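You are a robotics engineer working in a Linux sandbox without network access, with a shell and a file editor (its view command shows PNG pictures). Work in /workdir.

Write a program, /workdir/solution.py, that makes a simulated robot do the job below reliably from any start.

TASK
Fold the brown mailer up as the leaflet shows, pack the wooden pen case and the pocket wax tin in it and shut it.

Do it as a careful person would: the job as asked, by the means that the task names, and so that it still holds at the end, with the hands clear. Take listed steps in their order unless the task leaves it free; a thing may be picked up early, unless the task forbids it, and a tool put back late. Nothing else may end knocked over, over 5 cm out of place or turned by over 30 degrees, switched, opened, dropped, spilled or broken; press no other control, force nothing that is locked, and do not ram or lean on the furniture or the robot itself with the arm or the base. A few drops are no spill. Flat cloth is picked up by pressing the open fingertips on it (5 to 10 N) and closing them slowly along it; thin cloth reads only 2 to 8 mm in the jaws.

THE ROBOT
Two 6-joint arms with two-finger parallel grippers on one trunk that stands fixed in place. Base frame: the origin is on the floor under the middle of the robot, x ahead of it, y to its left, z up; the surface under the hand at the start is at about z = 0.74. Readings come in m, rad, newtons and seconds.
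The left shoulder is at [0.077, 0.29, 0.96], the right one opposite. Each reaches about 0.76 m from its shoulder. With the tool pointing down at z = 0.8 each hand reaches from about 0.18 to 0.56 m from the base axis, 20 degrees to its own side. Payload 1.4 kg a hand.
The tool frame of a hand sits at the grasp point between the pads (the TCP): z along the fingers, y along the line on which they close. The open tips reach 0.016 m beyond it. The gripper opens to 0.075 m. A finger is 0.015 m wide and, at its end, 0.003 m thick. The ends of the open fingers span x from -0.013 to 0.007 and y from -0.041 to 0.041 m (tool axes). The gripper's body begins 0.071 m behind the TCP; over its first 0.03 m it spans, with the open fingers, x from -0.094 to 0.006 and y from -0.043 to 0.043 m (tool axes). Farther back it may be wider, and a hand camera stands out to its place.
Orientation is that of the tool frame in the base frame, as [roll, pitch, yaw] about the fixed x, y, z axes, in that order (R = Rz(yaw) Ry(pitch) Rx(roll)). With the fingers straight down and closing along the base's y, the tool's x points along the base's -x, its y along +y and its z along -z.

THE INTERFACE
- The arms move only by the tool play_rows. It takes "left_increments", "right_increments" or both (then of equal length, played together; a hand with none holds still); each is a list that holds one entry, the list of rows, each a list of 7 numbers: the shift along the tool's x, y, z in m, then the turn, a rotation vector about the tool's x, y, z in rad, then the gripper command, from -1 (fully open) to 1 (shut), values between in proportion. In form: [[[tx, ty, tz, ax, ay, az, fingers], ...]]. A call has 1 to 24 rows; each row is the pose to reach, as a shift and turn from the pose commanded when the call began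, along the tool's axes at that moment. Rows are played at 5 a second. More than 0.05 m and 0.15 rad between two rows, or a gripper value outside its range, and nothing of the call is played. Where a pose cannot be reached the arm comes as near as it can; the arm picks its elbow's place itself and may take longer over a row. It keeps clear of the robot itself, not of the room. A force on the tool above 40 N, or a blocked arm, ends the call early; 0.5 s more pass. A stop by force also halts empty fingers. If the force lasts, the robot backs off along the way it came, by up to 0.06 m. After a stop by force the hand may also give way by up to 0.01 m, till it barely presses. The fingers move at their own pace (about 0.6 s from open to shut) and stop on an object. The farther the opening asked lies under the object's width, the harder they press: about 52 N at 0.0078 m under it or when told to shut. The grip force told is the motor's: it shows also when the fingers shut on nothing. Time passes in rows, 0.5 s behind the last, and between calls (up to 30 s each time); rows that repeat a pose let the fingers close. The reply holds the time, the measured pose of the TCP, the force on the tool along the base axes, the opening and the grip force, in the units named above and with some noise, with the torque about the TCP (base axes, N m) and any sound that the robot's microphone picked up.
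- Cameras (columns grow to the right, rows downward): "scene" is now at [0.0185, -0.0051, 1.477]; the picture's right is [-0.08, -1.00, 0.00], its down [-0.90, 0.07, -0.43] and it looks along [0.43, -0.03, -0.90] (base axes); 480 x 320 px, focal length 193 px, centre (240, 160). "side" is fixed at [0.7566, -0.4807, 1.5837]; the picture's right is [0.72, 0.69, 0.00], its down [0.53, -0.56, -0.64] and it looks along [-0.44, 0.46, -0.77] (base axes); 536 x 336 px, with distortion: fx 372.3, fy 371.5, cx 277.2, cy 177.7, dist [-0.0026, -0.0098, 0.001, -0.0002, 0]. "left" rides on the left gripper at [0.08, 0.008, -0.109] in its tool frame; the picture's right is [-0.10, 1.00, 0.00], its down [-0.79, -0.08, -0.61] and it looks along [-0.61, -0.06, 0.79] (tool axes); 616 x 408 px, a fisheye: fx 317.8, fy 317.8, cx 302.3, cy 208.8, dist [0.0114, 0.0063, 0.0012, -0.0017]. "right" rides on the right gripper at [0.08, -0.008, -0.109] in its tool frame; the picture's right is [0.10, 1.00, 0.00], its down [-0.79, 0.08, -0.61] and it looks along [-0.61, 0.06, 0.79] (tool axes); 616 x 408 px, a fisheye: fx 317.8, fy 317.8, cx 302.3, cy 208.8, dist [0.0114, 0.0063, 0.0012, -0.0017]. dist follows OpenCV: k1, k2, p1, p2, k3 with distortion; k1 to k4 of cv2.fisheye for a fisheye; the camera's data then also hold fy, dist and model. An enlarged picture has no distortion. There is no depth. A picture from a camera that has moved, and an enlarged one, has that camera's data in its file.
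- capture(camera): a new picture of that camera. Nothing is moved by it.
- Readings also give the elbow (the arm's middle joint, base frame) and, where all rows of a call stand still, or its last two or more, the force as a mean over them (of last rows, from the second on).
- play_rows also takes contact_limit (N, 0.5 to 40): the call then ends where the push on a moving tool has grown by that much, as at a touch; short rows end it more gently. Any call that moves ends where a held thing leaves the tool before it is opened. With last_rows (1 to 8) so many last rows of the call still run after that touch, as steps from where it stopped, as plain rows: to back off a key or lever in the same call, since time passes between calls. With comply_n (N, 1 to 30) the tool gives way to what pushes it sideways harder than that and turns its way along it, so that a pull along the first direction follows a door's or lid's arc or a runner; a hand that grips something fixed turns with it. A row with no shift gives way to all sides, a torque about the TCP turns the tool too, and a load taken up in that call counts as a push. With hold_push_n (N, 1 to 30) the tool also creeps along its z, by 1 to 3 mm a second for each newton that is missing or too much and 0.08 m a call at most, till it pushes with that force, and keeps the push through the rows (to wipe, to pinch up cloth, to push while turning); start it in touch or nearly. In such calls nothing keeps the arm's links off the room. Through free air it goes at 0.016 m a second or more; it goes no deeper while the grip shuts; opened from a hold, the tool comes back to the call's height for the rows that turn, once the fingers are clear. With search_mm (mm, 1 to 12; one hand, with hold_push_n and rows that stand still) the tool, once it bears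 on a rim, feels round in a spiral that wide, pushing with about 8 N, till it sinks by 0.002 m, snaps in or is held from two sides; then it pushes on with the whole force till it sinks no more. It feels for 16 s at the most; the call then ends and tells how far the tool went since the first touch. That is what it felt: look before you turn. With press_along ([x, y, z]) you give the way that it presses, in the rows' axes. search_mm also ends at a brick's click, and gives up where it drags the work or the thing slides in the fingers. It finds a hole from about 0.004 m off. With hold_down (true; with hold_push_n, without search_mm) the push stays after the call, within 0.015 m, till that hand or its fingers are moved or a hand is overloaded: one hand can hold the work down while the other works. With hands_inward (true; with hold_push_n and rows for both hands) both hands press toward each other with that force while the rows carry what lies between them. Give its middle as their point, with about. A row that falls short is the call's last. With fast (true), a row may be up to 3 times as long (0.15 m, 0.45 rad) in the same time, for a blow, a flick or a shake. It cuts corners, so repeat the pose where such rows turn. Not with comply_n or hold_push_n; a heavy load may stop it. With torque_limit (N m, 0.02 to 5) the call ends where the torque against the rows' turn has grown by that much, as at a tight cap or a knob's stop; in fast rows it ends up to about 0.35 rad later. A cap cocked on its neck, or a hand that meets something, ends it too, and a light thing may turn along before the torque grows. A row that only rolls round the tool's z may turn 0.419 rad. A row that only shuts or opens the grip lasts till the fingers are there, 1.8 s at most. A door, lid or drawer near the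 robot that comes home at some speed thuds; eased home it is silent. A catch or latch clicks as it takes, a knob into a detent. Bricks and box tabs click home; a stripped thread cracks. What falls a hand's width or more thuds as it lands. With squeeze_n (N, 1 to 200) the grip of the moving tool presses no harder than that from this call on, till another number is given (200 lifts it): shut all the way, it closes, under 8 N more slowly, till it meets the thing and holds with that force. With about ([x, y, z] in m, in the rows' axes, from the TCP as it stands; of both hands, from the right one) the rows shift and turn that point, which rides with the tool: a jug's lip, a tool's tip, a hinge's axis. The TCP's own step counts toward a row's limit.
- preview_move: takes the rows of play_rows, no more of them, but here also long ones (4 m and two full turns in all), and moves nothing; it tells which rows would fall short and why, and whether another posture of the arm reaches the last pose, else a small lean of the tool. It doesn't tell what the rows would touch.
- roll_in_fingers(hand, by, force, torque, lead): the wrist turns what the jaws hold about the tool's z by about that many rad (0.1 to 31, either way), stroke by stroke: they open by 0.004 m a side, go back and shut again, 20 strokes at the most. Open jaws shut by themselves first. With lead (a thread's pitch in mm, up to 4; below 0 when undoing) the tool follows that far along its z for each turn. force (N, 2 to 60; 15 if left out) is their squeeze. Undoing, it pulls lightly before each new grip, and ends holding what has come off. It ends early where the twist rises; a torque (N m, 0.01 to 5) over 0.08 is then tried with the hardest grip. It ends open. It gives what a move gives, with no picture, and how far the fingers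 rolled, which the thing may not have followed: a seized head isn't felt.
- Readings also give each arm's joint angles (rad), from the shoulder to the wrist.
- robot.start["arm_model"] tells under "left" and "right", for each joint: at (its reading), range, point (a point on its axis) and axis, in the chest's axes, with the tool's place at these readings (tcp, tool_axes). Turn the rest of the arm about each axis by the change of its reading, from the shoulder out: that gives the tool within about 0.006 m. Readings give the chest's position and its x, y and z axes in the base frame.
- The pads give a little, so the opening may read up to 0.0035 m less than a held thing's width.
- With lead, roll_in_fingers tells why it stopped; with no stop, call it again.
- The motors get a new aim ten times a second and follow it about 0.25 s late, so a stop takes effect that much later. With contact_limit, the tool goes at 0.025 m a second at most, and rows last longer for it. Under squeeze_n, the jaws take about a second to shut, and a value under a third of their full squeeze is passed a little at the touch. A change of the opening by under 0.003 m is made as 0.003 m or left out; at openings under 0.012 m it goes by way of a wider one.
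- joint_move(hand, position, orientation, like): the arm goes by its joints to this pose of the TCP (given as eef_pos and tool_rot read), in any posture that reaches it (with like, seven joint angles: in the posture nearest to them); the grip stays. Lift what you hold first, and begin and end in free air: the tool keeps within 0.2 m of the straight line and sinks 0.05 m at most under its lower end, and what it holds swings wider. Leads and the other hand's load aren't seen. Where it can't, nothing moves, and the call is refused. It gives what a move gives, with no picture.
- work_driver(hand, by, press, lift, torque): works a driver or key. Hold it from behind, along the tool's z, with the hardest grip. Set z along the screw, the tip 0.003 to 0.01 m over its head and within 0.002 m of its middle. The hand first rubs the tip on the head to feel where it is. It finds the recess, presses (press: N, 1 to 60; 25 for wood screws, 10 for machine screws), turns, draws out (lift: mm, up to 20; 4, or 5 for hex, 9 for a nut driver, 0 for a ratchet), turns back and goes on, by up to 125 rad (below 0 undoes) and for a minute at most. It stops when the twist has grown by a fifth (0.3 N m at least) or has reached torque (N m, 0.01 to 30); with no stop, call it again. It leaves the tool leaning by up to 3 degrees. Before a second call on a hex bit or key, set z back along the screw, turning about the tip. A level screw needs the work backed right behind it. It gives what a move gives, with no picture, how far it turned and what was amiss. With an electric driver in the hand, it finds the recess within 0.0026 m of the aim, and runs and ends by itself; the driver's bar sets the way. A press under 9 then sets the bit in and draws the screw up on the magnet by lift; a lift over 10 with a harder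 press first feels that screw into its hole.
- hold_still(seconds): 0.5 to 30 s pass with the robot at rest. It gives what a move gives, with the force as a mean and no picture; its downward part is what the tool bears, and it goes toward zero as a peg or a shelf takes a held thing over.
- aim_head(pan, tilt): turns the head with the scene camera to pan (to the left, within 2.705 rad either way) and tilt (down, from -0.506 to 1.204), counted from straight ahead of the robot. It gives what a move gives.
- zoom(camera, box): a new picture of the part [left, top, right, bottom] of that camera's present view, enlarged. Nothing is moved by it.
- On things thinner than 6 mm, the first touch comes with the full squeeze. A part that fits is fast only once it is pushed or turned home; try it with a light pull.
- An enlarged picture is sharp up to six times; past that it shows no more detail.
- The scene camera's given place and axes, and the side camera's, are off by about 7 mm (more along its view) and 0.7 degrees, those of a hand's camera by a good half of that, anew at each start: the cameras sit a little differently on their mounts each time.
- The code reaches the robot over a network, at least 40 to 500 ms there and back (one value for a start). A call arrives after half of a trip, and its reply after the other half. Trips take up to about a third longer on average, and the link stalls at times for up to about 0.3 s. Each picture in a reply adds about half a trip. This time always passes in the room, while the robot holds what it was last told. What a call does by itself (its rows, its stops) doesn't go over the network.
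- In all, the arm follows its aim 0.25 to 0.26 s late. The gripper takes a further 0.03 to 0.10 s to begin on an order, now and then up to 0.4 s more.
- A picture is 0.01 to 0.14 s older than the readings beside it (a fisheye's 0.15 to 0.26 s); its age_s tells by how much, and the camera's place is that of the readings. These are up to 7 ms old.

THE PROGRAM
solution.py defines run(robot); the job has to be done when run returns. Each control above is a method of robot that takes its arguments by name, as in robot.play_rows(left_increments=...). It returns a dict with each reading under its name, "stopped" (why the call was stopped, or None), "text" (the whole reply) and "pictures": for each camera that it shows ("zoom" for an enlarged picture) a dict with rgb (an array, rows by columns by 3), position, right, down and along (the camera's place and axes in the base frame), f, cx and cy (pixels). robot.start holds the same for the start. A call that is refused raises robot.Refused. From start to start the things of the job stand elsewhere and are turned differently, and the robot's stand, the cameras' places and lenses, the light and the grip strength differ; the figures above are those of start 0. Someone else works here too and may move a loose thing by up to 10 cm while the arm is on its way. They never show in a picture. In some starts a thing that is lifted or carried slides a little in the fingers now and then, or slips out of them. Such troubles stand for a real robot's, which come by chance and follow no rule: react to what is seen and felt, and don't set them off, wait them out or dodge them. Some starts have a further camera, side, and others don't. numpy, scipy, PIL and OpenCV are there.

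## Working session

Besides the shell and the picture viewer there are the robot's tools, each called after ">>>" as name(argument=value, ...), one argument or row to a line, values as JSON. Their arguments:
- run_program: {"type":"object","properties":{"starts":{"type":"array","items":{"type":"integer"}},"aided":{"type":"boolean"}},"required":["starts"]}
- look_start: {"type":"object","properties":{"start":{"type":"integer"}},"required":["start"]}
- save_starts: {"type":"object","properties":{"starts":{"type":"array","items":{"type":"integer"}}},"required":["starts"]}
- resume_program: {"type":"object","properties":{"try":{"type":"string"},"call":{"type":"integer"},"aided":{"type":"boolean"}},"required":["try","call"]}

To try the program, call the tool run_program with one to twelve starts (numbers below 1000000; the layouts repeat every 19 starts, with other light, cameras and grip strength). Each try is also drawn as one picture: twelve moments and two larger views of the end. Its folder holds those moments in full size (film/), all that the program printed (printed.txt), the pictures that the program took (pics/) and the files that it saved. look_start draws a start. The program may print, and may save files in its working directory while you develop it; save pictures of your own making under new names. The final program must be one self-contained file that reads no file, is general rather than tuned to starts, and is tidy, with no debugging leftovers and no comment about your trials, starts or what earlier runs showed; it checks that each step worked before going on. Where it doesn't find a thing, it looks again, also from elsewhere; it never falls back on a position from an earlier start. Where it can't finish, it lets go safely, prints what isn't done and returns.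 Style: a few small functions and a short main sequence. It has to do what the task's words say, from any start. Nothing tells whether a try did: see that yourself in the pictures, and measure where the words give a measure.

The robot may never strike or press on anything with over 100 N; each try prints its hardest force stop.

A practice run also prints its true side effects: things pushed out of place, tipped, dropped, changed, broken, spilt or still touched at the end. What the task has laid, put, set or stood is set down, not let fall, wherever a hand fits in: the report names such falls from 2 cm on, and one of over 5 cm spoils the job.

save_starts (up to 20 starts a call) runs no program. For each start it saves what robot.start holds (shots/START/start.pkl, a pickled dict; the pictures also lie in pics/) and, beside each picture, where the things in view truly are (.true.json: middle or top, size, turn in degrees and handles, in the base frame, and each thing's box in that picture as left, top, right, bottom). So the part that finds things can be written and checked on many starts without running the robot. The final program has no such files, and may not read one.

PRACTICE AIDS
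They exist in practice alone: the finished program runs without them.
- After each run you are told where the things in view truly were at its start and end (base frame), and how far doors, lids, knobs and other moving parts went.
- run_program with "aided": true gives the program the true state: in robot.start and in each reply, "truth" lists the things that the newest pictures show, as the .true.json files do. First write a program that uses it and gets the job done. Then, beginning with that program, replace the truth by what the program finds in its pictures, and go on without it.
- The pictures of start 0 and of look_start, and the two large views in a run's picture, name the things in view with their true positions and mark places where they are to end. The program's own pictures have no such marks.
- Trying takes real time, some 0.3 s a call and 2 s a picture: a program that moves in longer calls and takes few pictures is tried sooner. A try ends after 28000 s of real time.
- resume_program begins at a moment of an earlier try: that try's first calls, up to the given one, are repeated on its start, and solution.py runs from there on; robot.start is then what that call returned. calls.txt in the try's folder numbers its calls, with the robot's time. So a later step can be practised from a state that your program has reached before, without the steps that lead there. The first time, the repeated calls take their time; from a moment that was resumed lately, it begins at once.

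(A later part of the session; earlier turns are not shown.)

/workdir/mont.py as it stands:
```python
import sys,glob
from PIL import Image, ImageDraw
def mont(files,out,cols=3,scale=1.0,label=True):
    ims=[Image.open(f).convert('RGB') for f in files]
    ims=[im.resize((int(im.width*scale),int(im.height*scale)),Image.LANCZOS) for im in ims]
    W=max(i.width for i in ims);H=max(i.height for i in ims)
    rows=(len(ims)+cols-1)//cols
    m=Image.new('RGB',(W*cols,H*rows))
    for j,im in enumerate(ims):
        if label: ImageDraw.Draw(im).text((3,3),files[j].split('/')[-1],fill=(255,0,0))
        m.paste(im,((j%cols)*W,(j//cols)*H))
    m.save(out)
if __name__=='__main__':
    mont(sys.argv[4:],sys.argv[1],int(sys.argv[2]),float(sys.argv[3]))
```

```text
truly, parts that move: brown mailer left front ear turns from 90 (shut) to 0 (open) degrees: -0 at the start, -33.1 to 149.3 on the way, 89.5 at the end; brown mailer right lid wing turns from 90 (shut) to 0 (open) degrees: 0 at the start, 0 to 172 on the way, 97.7 at the end; brown mailer right back ear turns from 90 (shut) to 0 (open) degrees: 0 at the start, -25.7 to 154.9 on the way, 89.5 at the end; brown mailer left outer wall turns from 90 (shut) to 0 (open) degrees: -0 at the start, -0 to 90.4 on the way, 89.6 at the end; brown mailer left wall top turns from 90 (shut) to 0 (open) degrees: 0 at the start, 0 to 98 on the way, 92.4 at the end; brown mailer front wall turns from 90 (shut) to 0 (open) degrees: 0 at the start, -0.1 to 147.9 on the way, 89.4 at the end; brown mailer left inner wall turns from 90 (shut) to 0 (open) degrees: 0 at the start, 0 to 110.2 on the way, 86.9 at the end; brown mailer right outer wall turns from 90 (shut) to 0 (open) degrees: -0 at the start, -0 to 90.4 on the way, 89.6 at the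 end
Broke off moving: stopped in row 2 (left hand): the force on the tool passed its limit a

start 81: the program ran to its end; ended at 1429 s after 734 calls; force stops 0; side effects: none; picture: runs/107_start81/film.png
truly, at the start (base frame, m): brown mailer middle [0.304, 0.071, 0.741], turned -81.0 degrees; wooden pen case middle [0.396, -0.252, 0.749], turned 43.0 degrees; brown mailer inside top [0.308, 0.072, 0.743], turned -81.0 degrees; pocket wax tin middle [0.427, 0.306, 0.749], turned -113.0 degrees; brown mailer right front ear middle [0.238, -0.064, 0.741], turned to -0.0 degrees (shut 90.0, open 0.0); brown mailer right outer wall middle [0.325, -0.059, 0.741], turned to -0.0 degrees (shut 90.0, open 0.0); brown mailer right wall top middle [0.33, -0.092, 0.741], turned to 0.0 degrees (shut 90.0, open 0.0); brown mailer right inner wall middle [0.335, -0.125, 0.741], turned to 0.0 degrees (shut 90.0, open 0.0); brown mailer left wall top middle [0.277, 0.234, 0.741], turned to 0.0 degrees (shut 90.0, open 0.0); brown mailer left inner wall middle [0.272, 0.267, 0.741], turned to 0.0 degrees (shut 90.0, open 0.0); brown mailer left outer wall middle [0.283, 0.201, 0.741], turned to -0.0 degrees (shut 90.0, open 0.0); brown mailer left back ear middle [0.37, 0.206, 0.741], turned to 0.0 degrees (shut 90.0, open 0.0); brown mailer front wall middle [0.217, 0.057, 0.741], turned to 0.0 degrees (shut 90.0, open 0.0); brown mailer right back ear middle [0.409, -0.037, 0.741], turned to 0.0 degrees (shut 90.0, open 0.0); brown mailer left front ear middle [0.199, 0.178, 0.741], turned to -0.0 degrees (shut 90.0, open 0.0); brown mailer left lid wing middle [0.459, 0.209, 0.741], turned to 0.0 degrees (shut 90.0, open 0.0)
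truly, at the end (base frame, m): brown mailer middle [0.406, -0.004, 0.741], turned -90.0 degrees; wooden pen case middle [0.44, 0.001, 0.752], turned 91.0 degrees; brown mailer inside top [0.41, -0.004, 0.743], turned -90.0 degrees; pocket wax tin middle [0.391, -0.001, 0.752], turned -158.0 degrees; brown mailer right wall top middle [0.406, -0.101, 0.802], turned to 92.6 degrees (shut 90.0, open 0.0); brown mailer right front ear middle [0.374, -0.101, 0.771], turned to 89.5 degrees (shut 90.0, open 0.0); brown mailer right outer wall middle [0.406, -0.105, 0.772], turned to 89.6 degrees (shut 90.0, open 0.0); brown mailer right inner wall middle [0.406, -0.097, 0.772], turned to 86.7 degrees (shut 90.0, open 0.0); brown mailer left wall top middle [0.405, 0.094, 0.803], turned to 89.6 degrees (shut 90.0, open 0.0); brown mailer right lid wing middle [0.407, -0.091, 0.778], turned to 95.8 degrees (shut 90.0, open 0.0); brown mailer left front ear middle [0.373, 0.094, 0.771], turned to 89.5 degrees (shut 90.0, open 0.0); brown mailer right back ear middle [0.438, -0.101, 0.77], turned to 89.5 degrees (shut 90.0, open 0.0); brown mailer left outer wall middle [0.405, 0.097, 0.772], turned to 89.5 degrees (shut 90.0, open 0.0); brown mailer left inner wall middle [0.405, 0.09, 0.773], turned to 89.7 degrees (shut 90.0, open 0.0); brown mailer left lid wing middle [0.406, 0.083, 0.778], turned to 97.8 degrees (shut 90.0, open 0.0); brown mailer left back ear middle [0.437, 0.094, 0.77], turned to 89.5 degrees (shut 90.0, open 0.0)
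truly, parts that move: brown mailer right front ear turns from 90 (shut) to 0 (open) degrees: -0 at the start, -23.9 to 152.3 on the way, 89.5 at the end; brown mailer right outer wall turns from 90 (shut) to 0 (open) degrees: -0 at the start, -0 to 90.4 on the way, 89.6 at the end; brown mailer right wall top turns from 90 (shut) to 0 (open) degrees: 0 at the start, 0 to 98.5 on the way, 92.6 at the end; brown mailer right inner wall turns from 90 (shut) to 0 (open) degrees: 0 at the start, 0 to 109.4 on the way, 86.7 at the end; brown mailer left wall top turns from 90 (shut) to 0 (open) degrees: 0 at the start, -0.2 to 98.1 on the way, 89.6 at the end; brown mailer left inner wall turns from 90 (shut) to 0 (open) degrees: 0 at the start, -0.3 to 110.1 on the way, 89.7 at the end; brown mailer left outer wall turns from 90 (shut) to 0 (open) degrees: -0 at the start, -0 to 90.4 on the way, 89.5 at the end; brown mailer left back ear turns from 90 (shut) to 0 (open) degrees: 0 at the start, -27.9 to 151.2 on the way, 89.5 at the end

start 82: the program ran to its end; ended at 1318 s after 680 calls; force stops 0; side effects: none; picture: runs/107_start82/film.png
truly, at the start (base frame, m): brown mailer middle [0.279, 0.038, 0.741], turned -79.0 degrees; wooden pen case middle [0.428, -0.214, 0.749], turned 75.0 degrees; brown mailer inside top [0.283, 0.039, 0.743], turned -79.0 degrees; pocket wax tin middle [0.4, 0.462, 0.749], turned -120.0 degrees; brown mailer right outer wall middle [0.305, -0.09, 0.741], turned to -0.0 degrees (shut 90.0, open 0.0); brown mailer right wall top middle [0.312, -0.124, 0.741], turned to 0.0 degrees (shut 90.0, open 0.0); brown mailer right back ear middle [0.388, -0.065, 0.741], turned to 0.0 degrees (shut 90.0,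 open 0.0); brown mailer right inner wall middle [0.318, -0.156, 0.741], turned to 0.0 degrees (shut 90.0, open 0.0); brown mailer right front ear middle [0.218, -0.099, 0.741], turned to -0.0 degrees (shut 90.0, open 0.0); brown mailer left outer wall middle [0.253, 0.167, 0.741], turned to -0.0 degrees (shut 90.0, open 0.0); brown mailer back wall middle [0.365, 0.056, 0.741], turned to -0.0 degrees (shut 90.0, open 0.0); brown mailer left wall top middle [0.246, 0.201, 0.741], turned to 0.0 degrees (shut 90.0, open 0.0); brown mailer left back ear middle [0.339, 0.176, 0.741], turned to 0.0 degrees (shut 90.0, open 0.0); brown mailer right lid wing middle [0.473, -0.037, 0.741], turned to 0.0 degrees (shut 90.0, open 0.0); brown mailer left inner wall middle [0.239, 0.233, 0.741], turned to 0.0 degrees (shut 90.0, open 0.0); brown mailer front wall middle [0.193, 0.021, 0.741], turned to 0.0 degrees (shut 90.0, open 0.0)
truly, at the end (base frame, m): brown mailer middle [0.381, 0.003, 0.741], turned -95.0 degrees; wooden pen case middle [0.419, 0.001, 0.752], turned 85.0 degrees; brown mailer inside top [0.385, 0.002, 0.743], turned -95.0 degrees; pocket wax tin middle [0.367, 0.004, 0.752], turned 172.0 degrees; brown mailer right wall top middle [0.372, -0.095, 0.802], turned to 90.9 degrees (shut 90.0, open 0.0); brown mailer left wall top middle [0.39, 0.1, 0.802], turned to 92.5 degrees (shut 90.0, open 0.0); brown mailer right front ear middle [0.34, -0.092, 0.771], turned to 89.5 degrees (shut 90.0, open 0.0); brown mailer left front ear middle [0.358, 0.103, 0.771], turned to 89.5 degrees (shut 90.0, open 0.0); brown mailer right outer wall middle [0.372, -0.098, 0.772], turned to 89.5 degrees (shut 90.0, open 0.0); brown mailer right inner wall middle [0.373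, -0.091, 0.772], turned to 88.4 degrees (shut 90.0, open 0.0); brown mailer left outer wall middle [0.391, 0.103, 0.772], turned to 89.6 degrees (shut 90.0, open 0.0); brown mailer right lid wing middle [0.374, -0.084, 0.778], turned to 95.9 degrees (shut 90.0, open 0.0); brown mailer right back ear middle [0.404, -0.097, 0.77], turned to 89.5 degrees (shut 90.0, open 0.0); brown mailer left inner wall middle [0.39, 0.096, 0.772], turned to 86.8 degrees (shut 90.0, open 0.0); brown mailer left lid wing middle [0.39, 0.089, 0.778], turned to 95.9 degrees (shut 90.0, open 0.0); brown mailer left back ear middle [0.422, 0.097, 0.77], turned to 89.5 degrees (shut 90.0, open 0.0)
truly, parts that move: brown mailer right outer wall turns from 90 (shut) to 0 (open) degrees: -0 at the start, -0 to 90.4 on the way, 89.5 at the end; brown mailer right wall top turns from 90 (shut) to 0 (open) degrees: 0 at the start, -0.1 to 99.5 on the way, 90.9 at the end; brown mailer right back ear turns from 90 (shut) to 0 (open) degrees: 0 at the start, -36 to 151.5 on the way, 89.5 at the end; brown mailer right inner wall turns from 90 (shut) to 0 (open) degrees: 0 at the start, 0 to 109.6 on the way, 88.4 at the end; brown mailer right front ear turns from 90 (shut) to 0 (open) degrees: -0 at the start, -25.6 to 150.6 on the way, 89.5 at the end; brown mailer left outer wall turns from 90 (shut) to 0 (open) degrees: -0 at the start, -0 to 90.4 on the way, 89.6 at the end; brown mailer back wall turns from 90 (shut) to 0 (open) degrees: -0 at the start, -0 to 148.8 on the way, 90.9 at the end; brown mailer left wall top turns from 90 (shut) to 0 (open) degrees: 0 at the start, 0 to 97.9 on the way, 92.5 at the end
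Broke off setting the pen case aside: the pen case is no longer where it was

start 83: the program ran to its end; ended at 1395 s after 689 calls; force stops 0; side effects: none; picture: runs/107_start83/film.png
truly, at the start (base frame, m): brown mailer middle [0.389, 0.054, 0.741], turned -110.0 degrees; wooden pen case middle [0.513, -0.333, 0.749], turned 112.0 degrees; brown mailer inside top [0.393, 0.053, 0.743], turned -110.0 degrees; pocket wax tin middle [0.412, 0.376, 0.749], turned 33.0 degrees; brown mailer right wall top middle [0.334, -0.102, 0.741], turned to 0.0 degrees (shut 90.0, open 0.0); brown mailer right outer wall middle [0.345, -0.07, 0.741], turned to -0.0 degrees (shut 90.0, open 0.0); brown mailer right inner wall middle [0.323, -0.133, 0.741], turned to 0.0 degrees (shut 90.0, open 0.0); brown mailer right front ear middle [0.267, -0.033, 0.741], turned to -0.0 degrees (shut 90.0, open 0.0); brown mailer right back ear middle [0.43, -0.091, 0.741], turned to 0.0 degrees (shut 90.0, open 0.0); brown mailer front wall middle [0.307, 0.083, 0.741], turned to 0.0 degrees (shut 90.0, open 0.0); brown mailer back wall middle [0.472, 0.025, 0.741], turned to -0.0 degrees (shut 90.0, open 0.0); brown mailer right lid wing middle [0.517, -0.11, 0.741], turned to 0.0 degrees (shut 90.0, open 0.0); brown mailer lid middle [0.554, -0.004, 0.741], turned to -0.0 degrees (shut 90.0, open 0.0); brown mailer left front ear middle [0.349, 0.199, 0.741], turned to -0.0 degrees (shut 90.0, open 0.0); brown mailer left outer wall middle [0.433, 0.178, 0.741], turned to -0.0 degrees (shut 90.0, open 0.0); brown mailer left back ear middle [0.512, 0.141, 0.741], turned to 0.0 degrees (shut 90.0, open 0.0)
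truly, at the end (base frame, m): brown mailer middle [0.406, 0.006, 0.741], turned -90.0 degrees; wooden pen case middle [0.442, 0.012, 0.752], turned -89.0 degrees; brown mailer inside top [0.41, 0.006, 0.743], turned -90.0 degrees; pocket wax tin middle [0.391, 0.004, 0.752], turned -135.0 degrees; brown mailer left wall top middle [0.406, 0.104, 0.803], turned to 87.0 degrees (shut 90.0, open 0.0); brown mailer right wall top middle [0.407, -0.091, 0.802], turned to 92.4 degrees (shut 90.0, open 0.0); brown mailer left front ear middle [0.373, 0.104, 0.771], turned to 89.5 degrees (shut 90.0, open 0.0); brown mailer right front ear middle [0.375, -0.092, 0.771], turned to 89.5 degrees (shut 90.0, open 0.0); brown mailer left outer wall middle [0.406, 0.107, 0.772], turned to 89.6 degrees (shut 90.0, open 0.0); brown mailer right outer wall middle [0.407, -0.095, 0.772], turned to 89.6 degrees (shut 90.0, open 0.0); brown mailer left inner wall middle [0.406, 0.1, 0.773], turned to 92.3 degrees (shut 90.0, open 0.0); brown mailer right inner wall middle [0.407, -0.088, 0.772], turned to 86.9 degrees (shut 90.0, open 0.0); brown mailer left lid wing middle [0.407, 0.093, 0.778], turned to 97.4 degrees (shut 90.0, open 0.0); brown mailer right lid wing middle [0.408, -0.081, 0.778], turned to 96.1 degrees (shut 90.0, open 0.0); brown mailer left back ear middle [0.437, 0.104, 0.77], turned to 89.5 degrees (shut 90.0, open 0.0); brown mailer right back ear middle [0.439, -0.091, 0.77], turned to 89.5 degrees (shut 90.0, open 0.0)
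truly, parts that move: brown mailer right wall top turns from 90 (shut) to 0 (open) degrees: 0 at the start, -0.1 to 99.2 on the way, 92.4 at the end; brown mailer right outer wall turns from 90 (shut) to 0 (open) degrees: -0 at the start, -0 to 90.4 on the way, 89.6 at the end; brown mailer right inner wall turns from 90 (shut) to 0 (open) degrees: 0 at the start, 0 to 108.9 on the way, 86.9 at the end; brown mailer right front ear turns from 90 (shut) to 0 (open) degrees: -0 at the start, -27.7 to 151.7 on the way, 89.5 at the end; brown mailer right back ear turns from 90 (shut) to 0 (open) degrees: 0 at the start, -20.1 to 151.8 on the way, 89.5 at the end; brown mailer front wall turns from 90 (shut) to 0 (open) degrees: 0 at the start, 0 to 146.6 on the way, 89.4 at the end; brown mailer back wall turns from 90 (shut) to 0 (open) degrees: -0 at the start, -0.1 to 143.5 on the way, 90.9 at the end; brown mailer right lid wing turns from 90 (shut) to 0 (open) degrees: 0 at the start, -0.1 to 172 on the way, 96.1 at the end

start 84: the program ran to its end; ended at 1357 s after 718 calls; force stops 1, the hardest at 40 N; side effects: none; picture: runs/107_start84/film.png
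truly, at the start (base frame, m): brown mailer middle [0.314, -0.037, 0.741], turned -119.0 degrees; wooden pen case middle [0.581, -0.398, 0.749], turned -3.0 degrees; brown mailer inside top [0.318, -0.039, 0.743], turned -119.0 degrees; pocket wax tin middle [0.303, 0.249, 0.749], turned -26.0 degrees; brown mailer front wall middle [0.238, 0.006, 0.741], turned to 0.0 degrees (shut 90.0, open 0.0); brown mailer left front ear middle [0.299, 0.113, 0.741], turned to -0.0 degrees (shut 90.0, open 0.0); brown mailer left outer wall middle [0.379, 0.078, 0.741], turned to -0.0 degrees (shut 90.0, open 0.0); brown mailer left wall top middle [0.395, 0.107, 0.741], turned to 0.0 degrees (shut 90.0, open 0.0); brown mailer left inner wall middle [0.411, 0.136, 0.741], turned to 0.0 degrees (shut 90.0, open 0.0); brown mailer back wall middle [0.391, -0.08, 0.741], turned to -0.0 degrees (shut 90.0, open 0.0); brown mailer right front ear middle [0.179, -0.102, 0.741], turned to -0.0 degrees (shut 90.0, open 0.0); brown mailer left back ear middle [0.45, 0.028, 0.741], turned to 0.0 degrees (shut 90.0, open 0.0); brown mailer right outer wall middle [0.25, -0.152, 0.741], turned to -0.0 degrees (shut 90.0, open 0.0); brown mailer right wall top middle [0.233, -0.181, 0.741], turned to 0.0 degrees (shut 90.0, open 0.0); brown mailer right back ear middle [0.33, -0.186, 0.741], turned to 0.0 degrees (shut 90.0, open 0.0); brown mailer lid middle [0.466, -0.122, 0.741], turned to -0.0 degrees (shut 90.0, open 0.0)
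truly, at the end (base frame, m): brown mailer middle [0.355, 0.003, 0.741], turned -94.0 degrees; wooden pen case middle [0.393, -0.001, 0.752], turned 86.0 degrees; brown mailer inside top [0.359, 0.003, 0.743], turned -94.0 degrees; pocket wax tin middle [0.344, 0.005, 0.752], turned -37.0 degrees; brown mailer right wall top middle [0.348, -0.095, 0.803], turned to 87.4 degrees (shut 90.0, open 0.0); brown mailer right outer wall middle [0.348, -0.098, 0.772], turned to 89.6 degrees (shut 90.0, open 0.0); brown mailer right front ear middle [0.316, -0.092, 0.771], turned to 89.5 degrees (shut 90.0, open 0.0); brown mailer left wall top middle [0.362, 0.1, 0.802], turned to 92.8 degrees (shut 90.0, open 0.0); brown mailer right inner wall middle [0.349, -0.091, 0.773], turned to 91.9 degrees (shut 90.0, open 0.0); brown mailer right lid wing middle [0.35, -0.084, 0.778], turned to 95.7 degrees (shut 90.0, open 0.0); brown mailer left front ear middle [0.33, 0.103, 0.771], turned to 89.5 degrees (shut 90.0, open 0.0); brown mailer left outer wall middle [0.362, 0.104, 0.772], turned to 89.6 degrees (shut 90.0, open 0.0); brown mailer left inner wall middle [0.362, 0.097, 0.772], turned to 86.6 degrees (shut 90.0, open 0.0); brown mailer left lid wing middle [0.362, 0.09, 0.778], turned to 95.4 degrees (shut 90.0, open 0.0); brown mailer left back ear middle [0.393, 0.098, 0.77], turned to 89.5 degrees (shut 90.0, open 0.0); brown mailer lid middle [0.356, 0.003, 0.8], turned to 91.4 degrees (shut 90.0, open 0.0)
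truly, parts that move: brown mailer front wall turns from 90 (shut) to 0 (open) degrees: 0 at the start, 0 to 146.1 on the way, 89.4 at the end; brown mailer left front ear turns from 90 (shut) to 0 (open) degrees: -0 at the start, -27.2 to 148.3 on the way, 89.5 at the end; brown mailer left outer wall turns from 90 (shut) to 0 (open) degrees: -0 at the start, -0 to 90.5 on the way, 89.6 at the end; brown mailer left wall top turns from 90 (shut) to 0 (open) degrees: 0 at the start, 0 to 94.9 on the way, 92.8 at the end; brown mailer left inner wall turns from 90 (shut) to 0 (open) degrees: 0 at the start, 0 to 110.7 on the way, 86.6 at the end; brown mailer back wall turns from 90 (shut) to 0 (open) degrees: -0 at the start, -0.2 to 142.6 on the way, 91 at the end; brown mailer right front ear turns from 90 (shut) to 0 (open) degrees: -0 at the start, -27.2 to 152 on the way, 89.5 at the end; brown mailer left back ear turns from 90 (shut) to 0 (open) degrees: 0 at the start, -17.3 to 151.9 on the way, 89.5 at the end
Broke off lifting the front: stopped in row 12 (left hand): the force on the tool passed its limit

start 85: the program ran to its end; ended at 1302 s after 713 calls; force stops 0; side effects: none; picture: runs/107_start85/film.png
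truly, at the start (base frame, m): brown mailer middle [0.466, 0.034, 0.741], turned -60.0 degrees; wooden pen case middle [0.515, -0.293, 0.749], turned 63.0 degrees; brown mailer inside top [0.47, 0.036, 0.743], turned -60.0 degrees; pocket wax tin middle [0.484, 0.287, 0.749], turned -41.0 degrees; brown mailer front wall middle [0.39, -0.01, 0.741], turned to 0.0 degrees (shut 90.0, open 0.0); brown mailer right front ear middle [0.452, -0.116, 0.741], turned to -0.0 degrees (shut 90.0, open 0.0); brown mailer left front ear middle [0.33, 0.097, 0.741], turned to -0.0 degrees (shut 90.0, open 0.0); brown mailer right outer wall middle [0.532, -0.08, 0.741], turned to -0.0 degrees (shut 90.0, open 0.0); brown mailer right wall top middle [0.549, -0.11, 0.741], turned to 0.0 degrees (shut 90.0, open 0.0); brown mailer right inner wall middle [0.565, -0.139, 0.741], turned to 0.0 degrees (shut 90.0, open 0.0); brown mailer left outer wall middle [0.401, 0.148, 0.741], turned to -0.0 degrees (shut 90.0, open 0.0); brown mailer left wall top middle [0.384, 0.177, 0.741], turned to 0.0 degrees (shut 90.0, open 0.0); brown mailer back wall middle [0.543, 0.078, 0.741], turned to -0.0 degrees (shut 90.0, open 0.0); brown mailer right back ear middle [0.603, -0.03, 0.741], turned to 0.0 degrees (shut 90.0, open 0.0); brown mailer left inner wall middle [0.367, 0.206, 0.741], turned to 0.0 degrees (shut 90.0, open 0.0); brown mailer left back ear middle [0.48, 0.183, 0.741], turned to 0.0 degrees (shut 90.0, open 0.0)
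truly, at the end (base frame, m): brown mailer middle [0.391, 0.007, 0.741], turned -94.0 degrees; wooden pen case middle [0.429, 0.009, 0.752], turned 86.0 degrees; brown mailer inside top [0.395, 0.006, 0.743], turned -94.0 degrees; pocket wax tin middle [0.382, 0.006, 0.752], turned -135.0 degrees; brown mailer right wall top middle [0.385, -0.091, 0.803], turned to 88.2 degrees (shut 90.0, open 0.0); brown mailer left wall top middle [0.398, 0.104, 0.802], turned to 92.4 degrees (shut 90.0, open 0.0); brown mailer left front ear middle [0.365, 0.106, 0.771], turned to 89.5 degrees (shut 90.0, open 0.0); brown mailer right front ear middle [0.353, -0.089, 0.771], turned to 89.5 degrees (shut 90.0, open 0.0); brown mailer right outer wall middle [0.385, -0.094, 0.772], turned to 89.5 degrees (shut 90.0, open 0.0); brown mailer left outer wall middle [0.398, 0.108, 0.772], turned to 89.6 degrees (shut 90.0, open 0.0); brown mailer right inner wall middle [0.385, -0.087, 0.773], turned to 91.2 degrees (shut 90.0, open 0.0); brown mailer left inner wall middle [0.398, 0.1, 0.772], turned to 86.9 degrees (shut 90.0, open 0.0); brown mailer right lid wing middle [0.386, -0.08, 0.778], turned to 95.7 degrees (shut 90.0, open 0.0); brown mailer left lid wing middle [0.398, 0.094, 0.778], turned to 95.8 degrees (shut 90.0, open 0.0); brown mailer right back ear middle [0.416, -0.093, 0.77], turned to 89.5 degrees (shut 90.0, open 0.0); brown mailer left back ear middle [0.429, 0.102, 0.77], turned to 89.5 degrees (shut 90.0, open 0.0)
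truly, parts that move: brown mailer front wall turns from 90 (shut) to 0 (open) degrees: 0 at the start, 0 to 145.2 on the way, 89.3 at the end; brown mailer right front ear turns from 90 (shut) to 0 (open) degrees: -0 at the start, -24.6 to 151 on the way, 89.5 at the end; brown mailer left front ear turns from 90 (shut) to 0 (open) degrees: -0 at the start, -24.6 to 149.1 on the way, 89.5 at the end; brown mailer right outer wall turns from 90 (shut) to 0 (open) degrees: -0 at the start, -0 to 90.4 on the way, 89.5 at the end; brown mailer right wall top turns from 90 (shut) to 0 (open) degrees: 0 at the start, 0 to 98.9 on the way, 88.2 at the end; brown mailer right inner wall turns from 90 (shut) to 0 (open) degrees: 0 at the start, 0 to 108 on the way, 91.2 at the end; brown mailer left outer wall turns from 90 (shut) to 0 (open) degrees: -0 at the start, -0 to 90.4 on the way, 89.6 at the end; brown mailer left wall top turns from 90 (shut) to 0 (open) degrees: 0 at the start, -0.5 to 95.4 on the way, 92.4 at the end

start 86: the program ran to its end; ended at 1387 s after 747 calls; force stops 0; side effects: none; picture: runs/107_start86/film.png
truly, at the start (base frame, m): brown mailer middle [0.33, -0.075, 0.741], turned -65.0 degrees; wooden pen case middle [0.548, -0.292, 0.749], turned 152.0 degrees; brown mailer inside top [0.334, -0.073, 0.743], turned -65.0 degrees; pocket wax tin middle [0.385, 0.184, 0.749], turned 154.0 degrees; brown mailer right front ear middle [0.304, -0.223, 0.741], turned to -0.0 degrees (shut 90.0, open 0.0); brown mailer right outer wall middle [0.386, -0.194, 0.741], turned to -0.0 degrees (shut 90.0, open 0.0); brown mailer right wall top middle [0.401, -0.224, 0.741], turned to 0.0 degrees (shut 90.0, open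 0.0); brown mailer right inner wall middle [0.415, -0.254, 0.741], turned to 0.0 degrees (shut 90.0, open 0.0); brown mailer front wall middle [0.251, -0.112, 0.741], turned to 0.0 degrees (shut 90.0, open 0.0); brown mailer right back ear middle [0.461, -0.149, 0.741], turned to 0.0 degrees (shut 90.0, open 0.0); brown mailer back wall middle [0.41, -0.037, 0.741], turned to -0.0 degrees (shut 90.0, open 0.0); brown mailer right lid wing middle [0.536, -0.101, 0.741], turned to 0.0 degrees (shut 90.0, open 0.0); brown mailer left front ear middle [0.199, -0.001, 0.741], turned to -0.0 degrees (shut 90.0, open 0.0); brown mailer left outer wall middle [0.274, 0.044, 0.741], turned to -0.0 degrees (shut 90.0, open 0.0); brown mailer lid middle [0.488, 0.0, 0.741], turned to -0.0 degrees (shut 90.0, open 0.0); brown mailer left inner wall middle [0.245, 0.105, 0.741], turned to 0.0 degrees (shut 90.0, open 0.0)
truly, at the end (base frame, m): brown mailer middle [0.383, 0.013, 0.741], turned -90.0 degrees; wooden pen case middle [0.419, 0.015, 0.752], turned -89.0 degrees; brown mailer inside top [0.387, 0.013, 0.743], turned -90.0 degrees; pocket wax tin middle [0.374, 0.015, 0.752], turned 136.0 degrees; brown mailer left wall top middle [0.382, 0.111, 0.802], turned to 92.4 degrees (shut 90.0, open 0.0); brown mailer left front ear middle [0.35, 0.111, 0.771], turned to 89.5 degrees (shut 90.0, open 0.0); brown mailer left outer wall middle [0.382, 0.114, 0.772], turned to 89.6 degrees (shut 90.0, open 0.0); brown mailer right wall top middle [0.383, -0.085, 0.803], turned to 87.2 degrees (shut 90.0, open 0.0); brown mailer left inner wall middle [0.382, 0.107, 0.772], turned to 86.9 degrees (shut 90.0, open 0.0); brown mailer right front ear middle [0.351, -0.085,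 0.771], turned to 89.5 degrees (shut 90.0, open 0.0); brown mailer left lid wing middle [0.383, 0.1, 0.778], turned to 96.1 degrees (shut 90.0, open 0.0); brown mailer right outer wall middle [0.383, -0.088, 0.772], turned to 89.6 degrees (shut 90.0, open 0.0); brown mailer left back ear middle [0.414, 0.111, 0.77], turned to 89.5 degrees (shut 90.0, open 0.0); brown mailer right inner wall middle [0.383, -0.081, 0.773], turned to 92.1 degrees (shut 90.0, open 0.0); brown mailer right lid wing middle [0.384, -0.075, 0.778], turned to 94.1 degrees (shut 90.0, open 0.0); brown mailer right back ear middle [0.415, -0.084, 0.77], turned to 89.5 degrees (shut 90.0, open 0.0)
truly, parts that move: brown mailer right front ear turns from 90 (shut) to 0 (open) degrees: -0 at the start, -28.2 to 151.7 on the way, 89.5 at the end; brown mailer right outer wall turns from 90 (shut) to 0 (open) degrees: -0 at the start, -0 to 90.4 on the way, 89.6 at the end; brown mailer right wall top turns from 90 (shut) to 0 (open) degrees: 0 at the start, 0 to 99.6 on the way, 87.2 at the end; brown mailer right inner wall turns from 90 (shut) to 0 (open) degrees: 0 at the start, 0 to 107.9 on the way, 92.1 at the end; brown mailer front wall turns from 90 (shut) to 0 (open) degrees: 0 at the start, 0 to 147 on the way, 89.2 at the end; brown mailer right back ear turns from 90 (shut) to 0 (open) degrees: 0 at the start, -27.8 to 152.2 on the way, 89.5 at the end; brown mailer back wall turns from 90 (shut) to 0 (open) degrees: -0 at the start, -0 to 146.8 on the way, 91.2 at the end; brown mailer right lid wing turns from 90 (shut) to 0 (open) degrees: 0 at the start, -8.8 to 172 on the way, 94.1 at the end

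start 90: the program ran to its end; ended at 1338 s after 640 calls; force stops 0; side effects: none; picture: runs/107_start90/film.png
truly, at the start (base frame, m): brown mailer middle [0.415, 0.169, 0.741], turned -99.0 degrees; wooden pen case middle [0.546, -0.199, 0.749], turned 156.0 degrees; brown mailer inside top [0.419, 0.168, 0.743], turned -99.0 degrees; pocket wax tin middle [0.476, 0.464, 0.749], turned 130.0 degrees; brown mailer left front ear middle [0.349, 0.304, 0.741], turned to -0.0 degrees (shut 90.0, open 0.0); brown mailer left inner wall middle [0.447, 0.365, 0.741], turned to 0.0 degrees (shut 90.0, open 0.0); brown mailer left wall top middle [0.441, 0.332, 0.741], turned to 0.0 degrees (shut 90.0, open 0.0); brown mailer right inner wall middle [0.383, -0.028, 0.741], turned to 0.0 degrees (shut 90.0, open 0.0); brown mailer left outer wall middle [0.436, 0.298, 0.741], turned to -0.0 degrees (shut 90.0, open 0.0); brown mailer right wall top middle [0.388, 0.005, 0.741], turned to 0.0 degrees (shut 90.0, open 0.0)
truly, at the end (base frame, m): brown mailer middle [0.409, -0.007, 0.741], turned -91.0 degrees; wooden pen case middle [0.446, -0.003, 0.752], turned -91.0 degrees; brown mailer inside top [0.413, -0.008, 0.743], turned -91.0 degrees; pocket wax tin middle [0.391, -0.007, 0.752], turned 112.0 degrees; brown mailer right wall top middle [0.407, -0.105, 0.802], turned to 92.5 degrees (shut 90.0, open 0.0); brown mailer right front ear middle [0.375, -0.104, 0.771], turned to 89.5 degrees (shut 90.0, open 0.0); brown mailer right outer wall middle [0.407, -0.108, 0.772], turned to 89.6 degrees (shut 90.0, open 0.0); brown mailer right inner wall middle [0.407, -0.101, 0.772], turned to 86.9 degrees (shut 90.0, open 0.0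); brown mailer right lid wing middle [0.408, -0.094, 0.778], turned to 97.8 degrees (shut 90.0, open 0.0); brown mailer left wall top middle [0.411, 0.09, 0.803], turned to 87.7 degrees (shut 90.0, open 0.0); brown mailer left front ear middle [0.379, 0.091, 0.771], turned to 89.5 degrees (shut 90.0, open 0.0); brown mailer right back ear middle [0.439, -0.106, 0.77], turned to 89.5 degrees (shut 90.0, open 0.0); brown mailer left outer wall middle [0.411, 0.094, 0.772], turned to 89.5 degrees (shut 90.0, open 0.0); brown mailer left inner wall middle [0.411, 0.086, 0.773], turned to 91.6 degrees (shut 90.0, open 0.0); brown mailer left lid wing middle [0.412, 0.079, 0.778], turned to 98.1 degrees (shut 90.0, open 0.0); brown mailer left back ear middle [0.442, 0.09, 0.77], turned to 89.5 degrees (shut 90.0, open 0.0)
truly, parts that move: brown mailer left front ear turns from 90 (shut) to 0 (open) degrees: -0 at the start, -36 to 151.6 on the way, 89.5 at the end; brown mailer left inner wall turns from 90 (shut) to 0 (open) degrees: 0 at the start, 0 to 110.7 on the way, 91.6 at the end; brown mailer left wall top turns from 90 (shut) to 0 (open) degrees: 0 at the start, 0 to 96.1 on the way, 87.7 at the end; brown mailer right inner wall turns from 90 (shut) to 0 (open) degrees: 0 at the start, -0.1 to 110.3 on the way, 86.9 at the end; brown mailer left outer wall turns from 90 (shut) to 0 (open) degrees: -0 at the start, -0 to 90.4 on the way, 89.5 at the end; brown mailer right wall top turns from 90 (shut) to 0 (open) degrees: 0 at the start, -0.2 to 99.5 on the way, 92.5 at the end; brown mailer front wall turns from 90 (shut) to 0 (open) degrees: 0 at the start, 0 to 148.6 on the way, 89.4 at the end; brown mailer left back ear turns from 90 (shut) to 0 (open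) degrees: 0 at the start, -24 to 148.5 on the way, 89.5 at the end
```

```bash
cd /workdir && cmp solution.py old/final_v2.py && echo same && wc -l solution.py && ls runs | tail -15 && python3 mont.py my/a.png 4 0.66 $(for d in runs/107_*; do ls $d/pics/*zoom.png | sort -V | tail -1; done)
```

```text
same
1755 solution.py
103_start75
103_start77
104_start71
105_start71
106_start71
107_start78
107_start79
107_start80
107_start81
107_start82
107_start83
107_start84
107_start85
107_start86
107_start90
```

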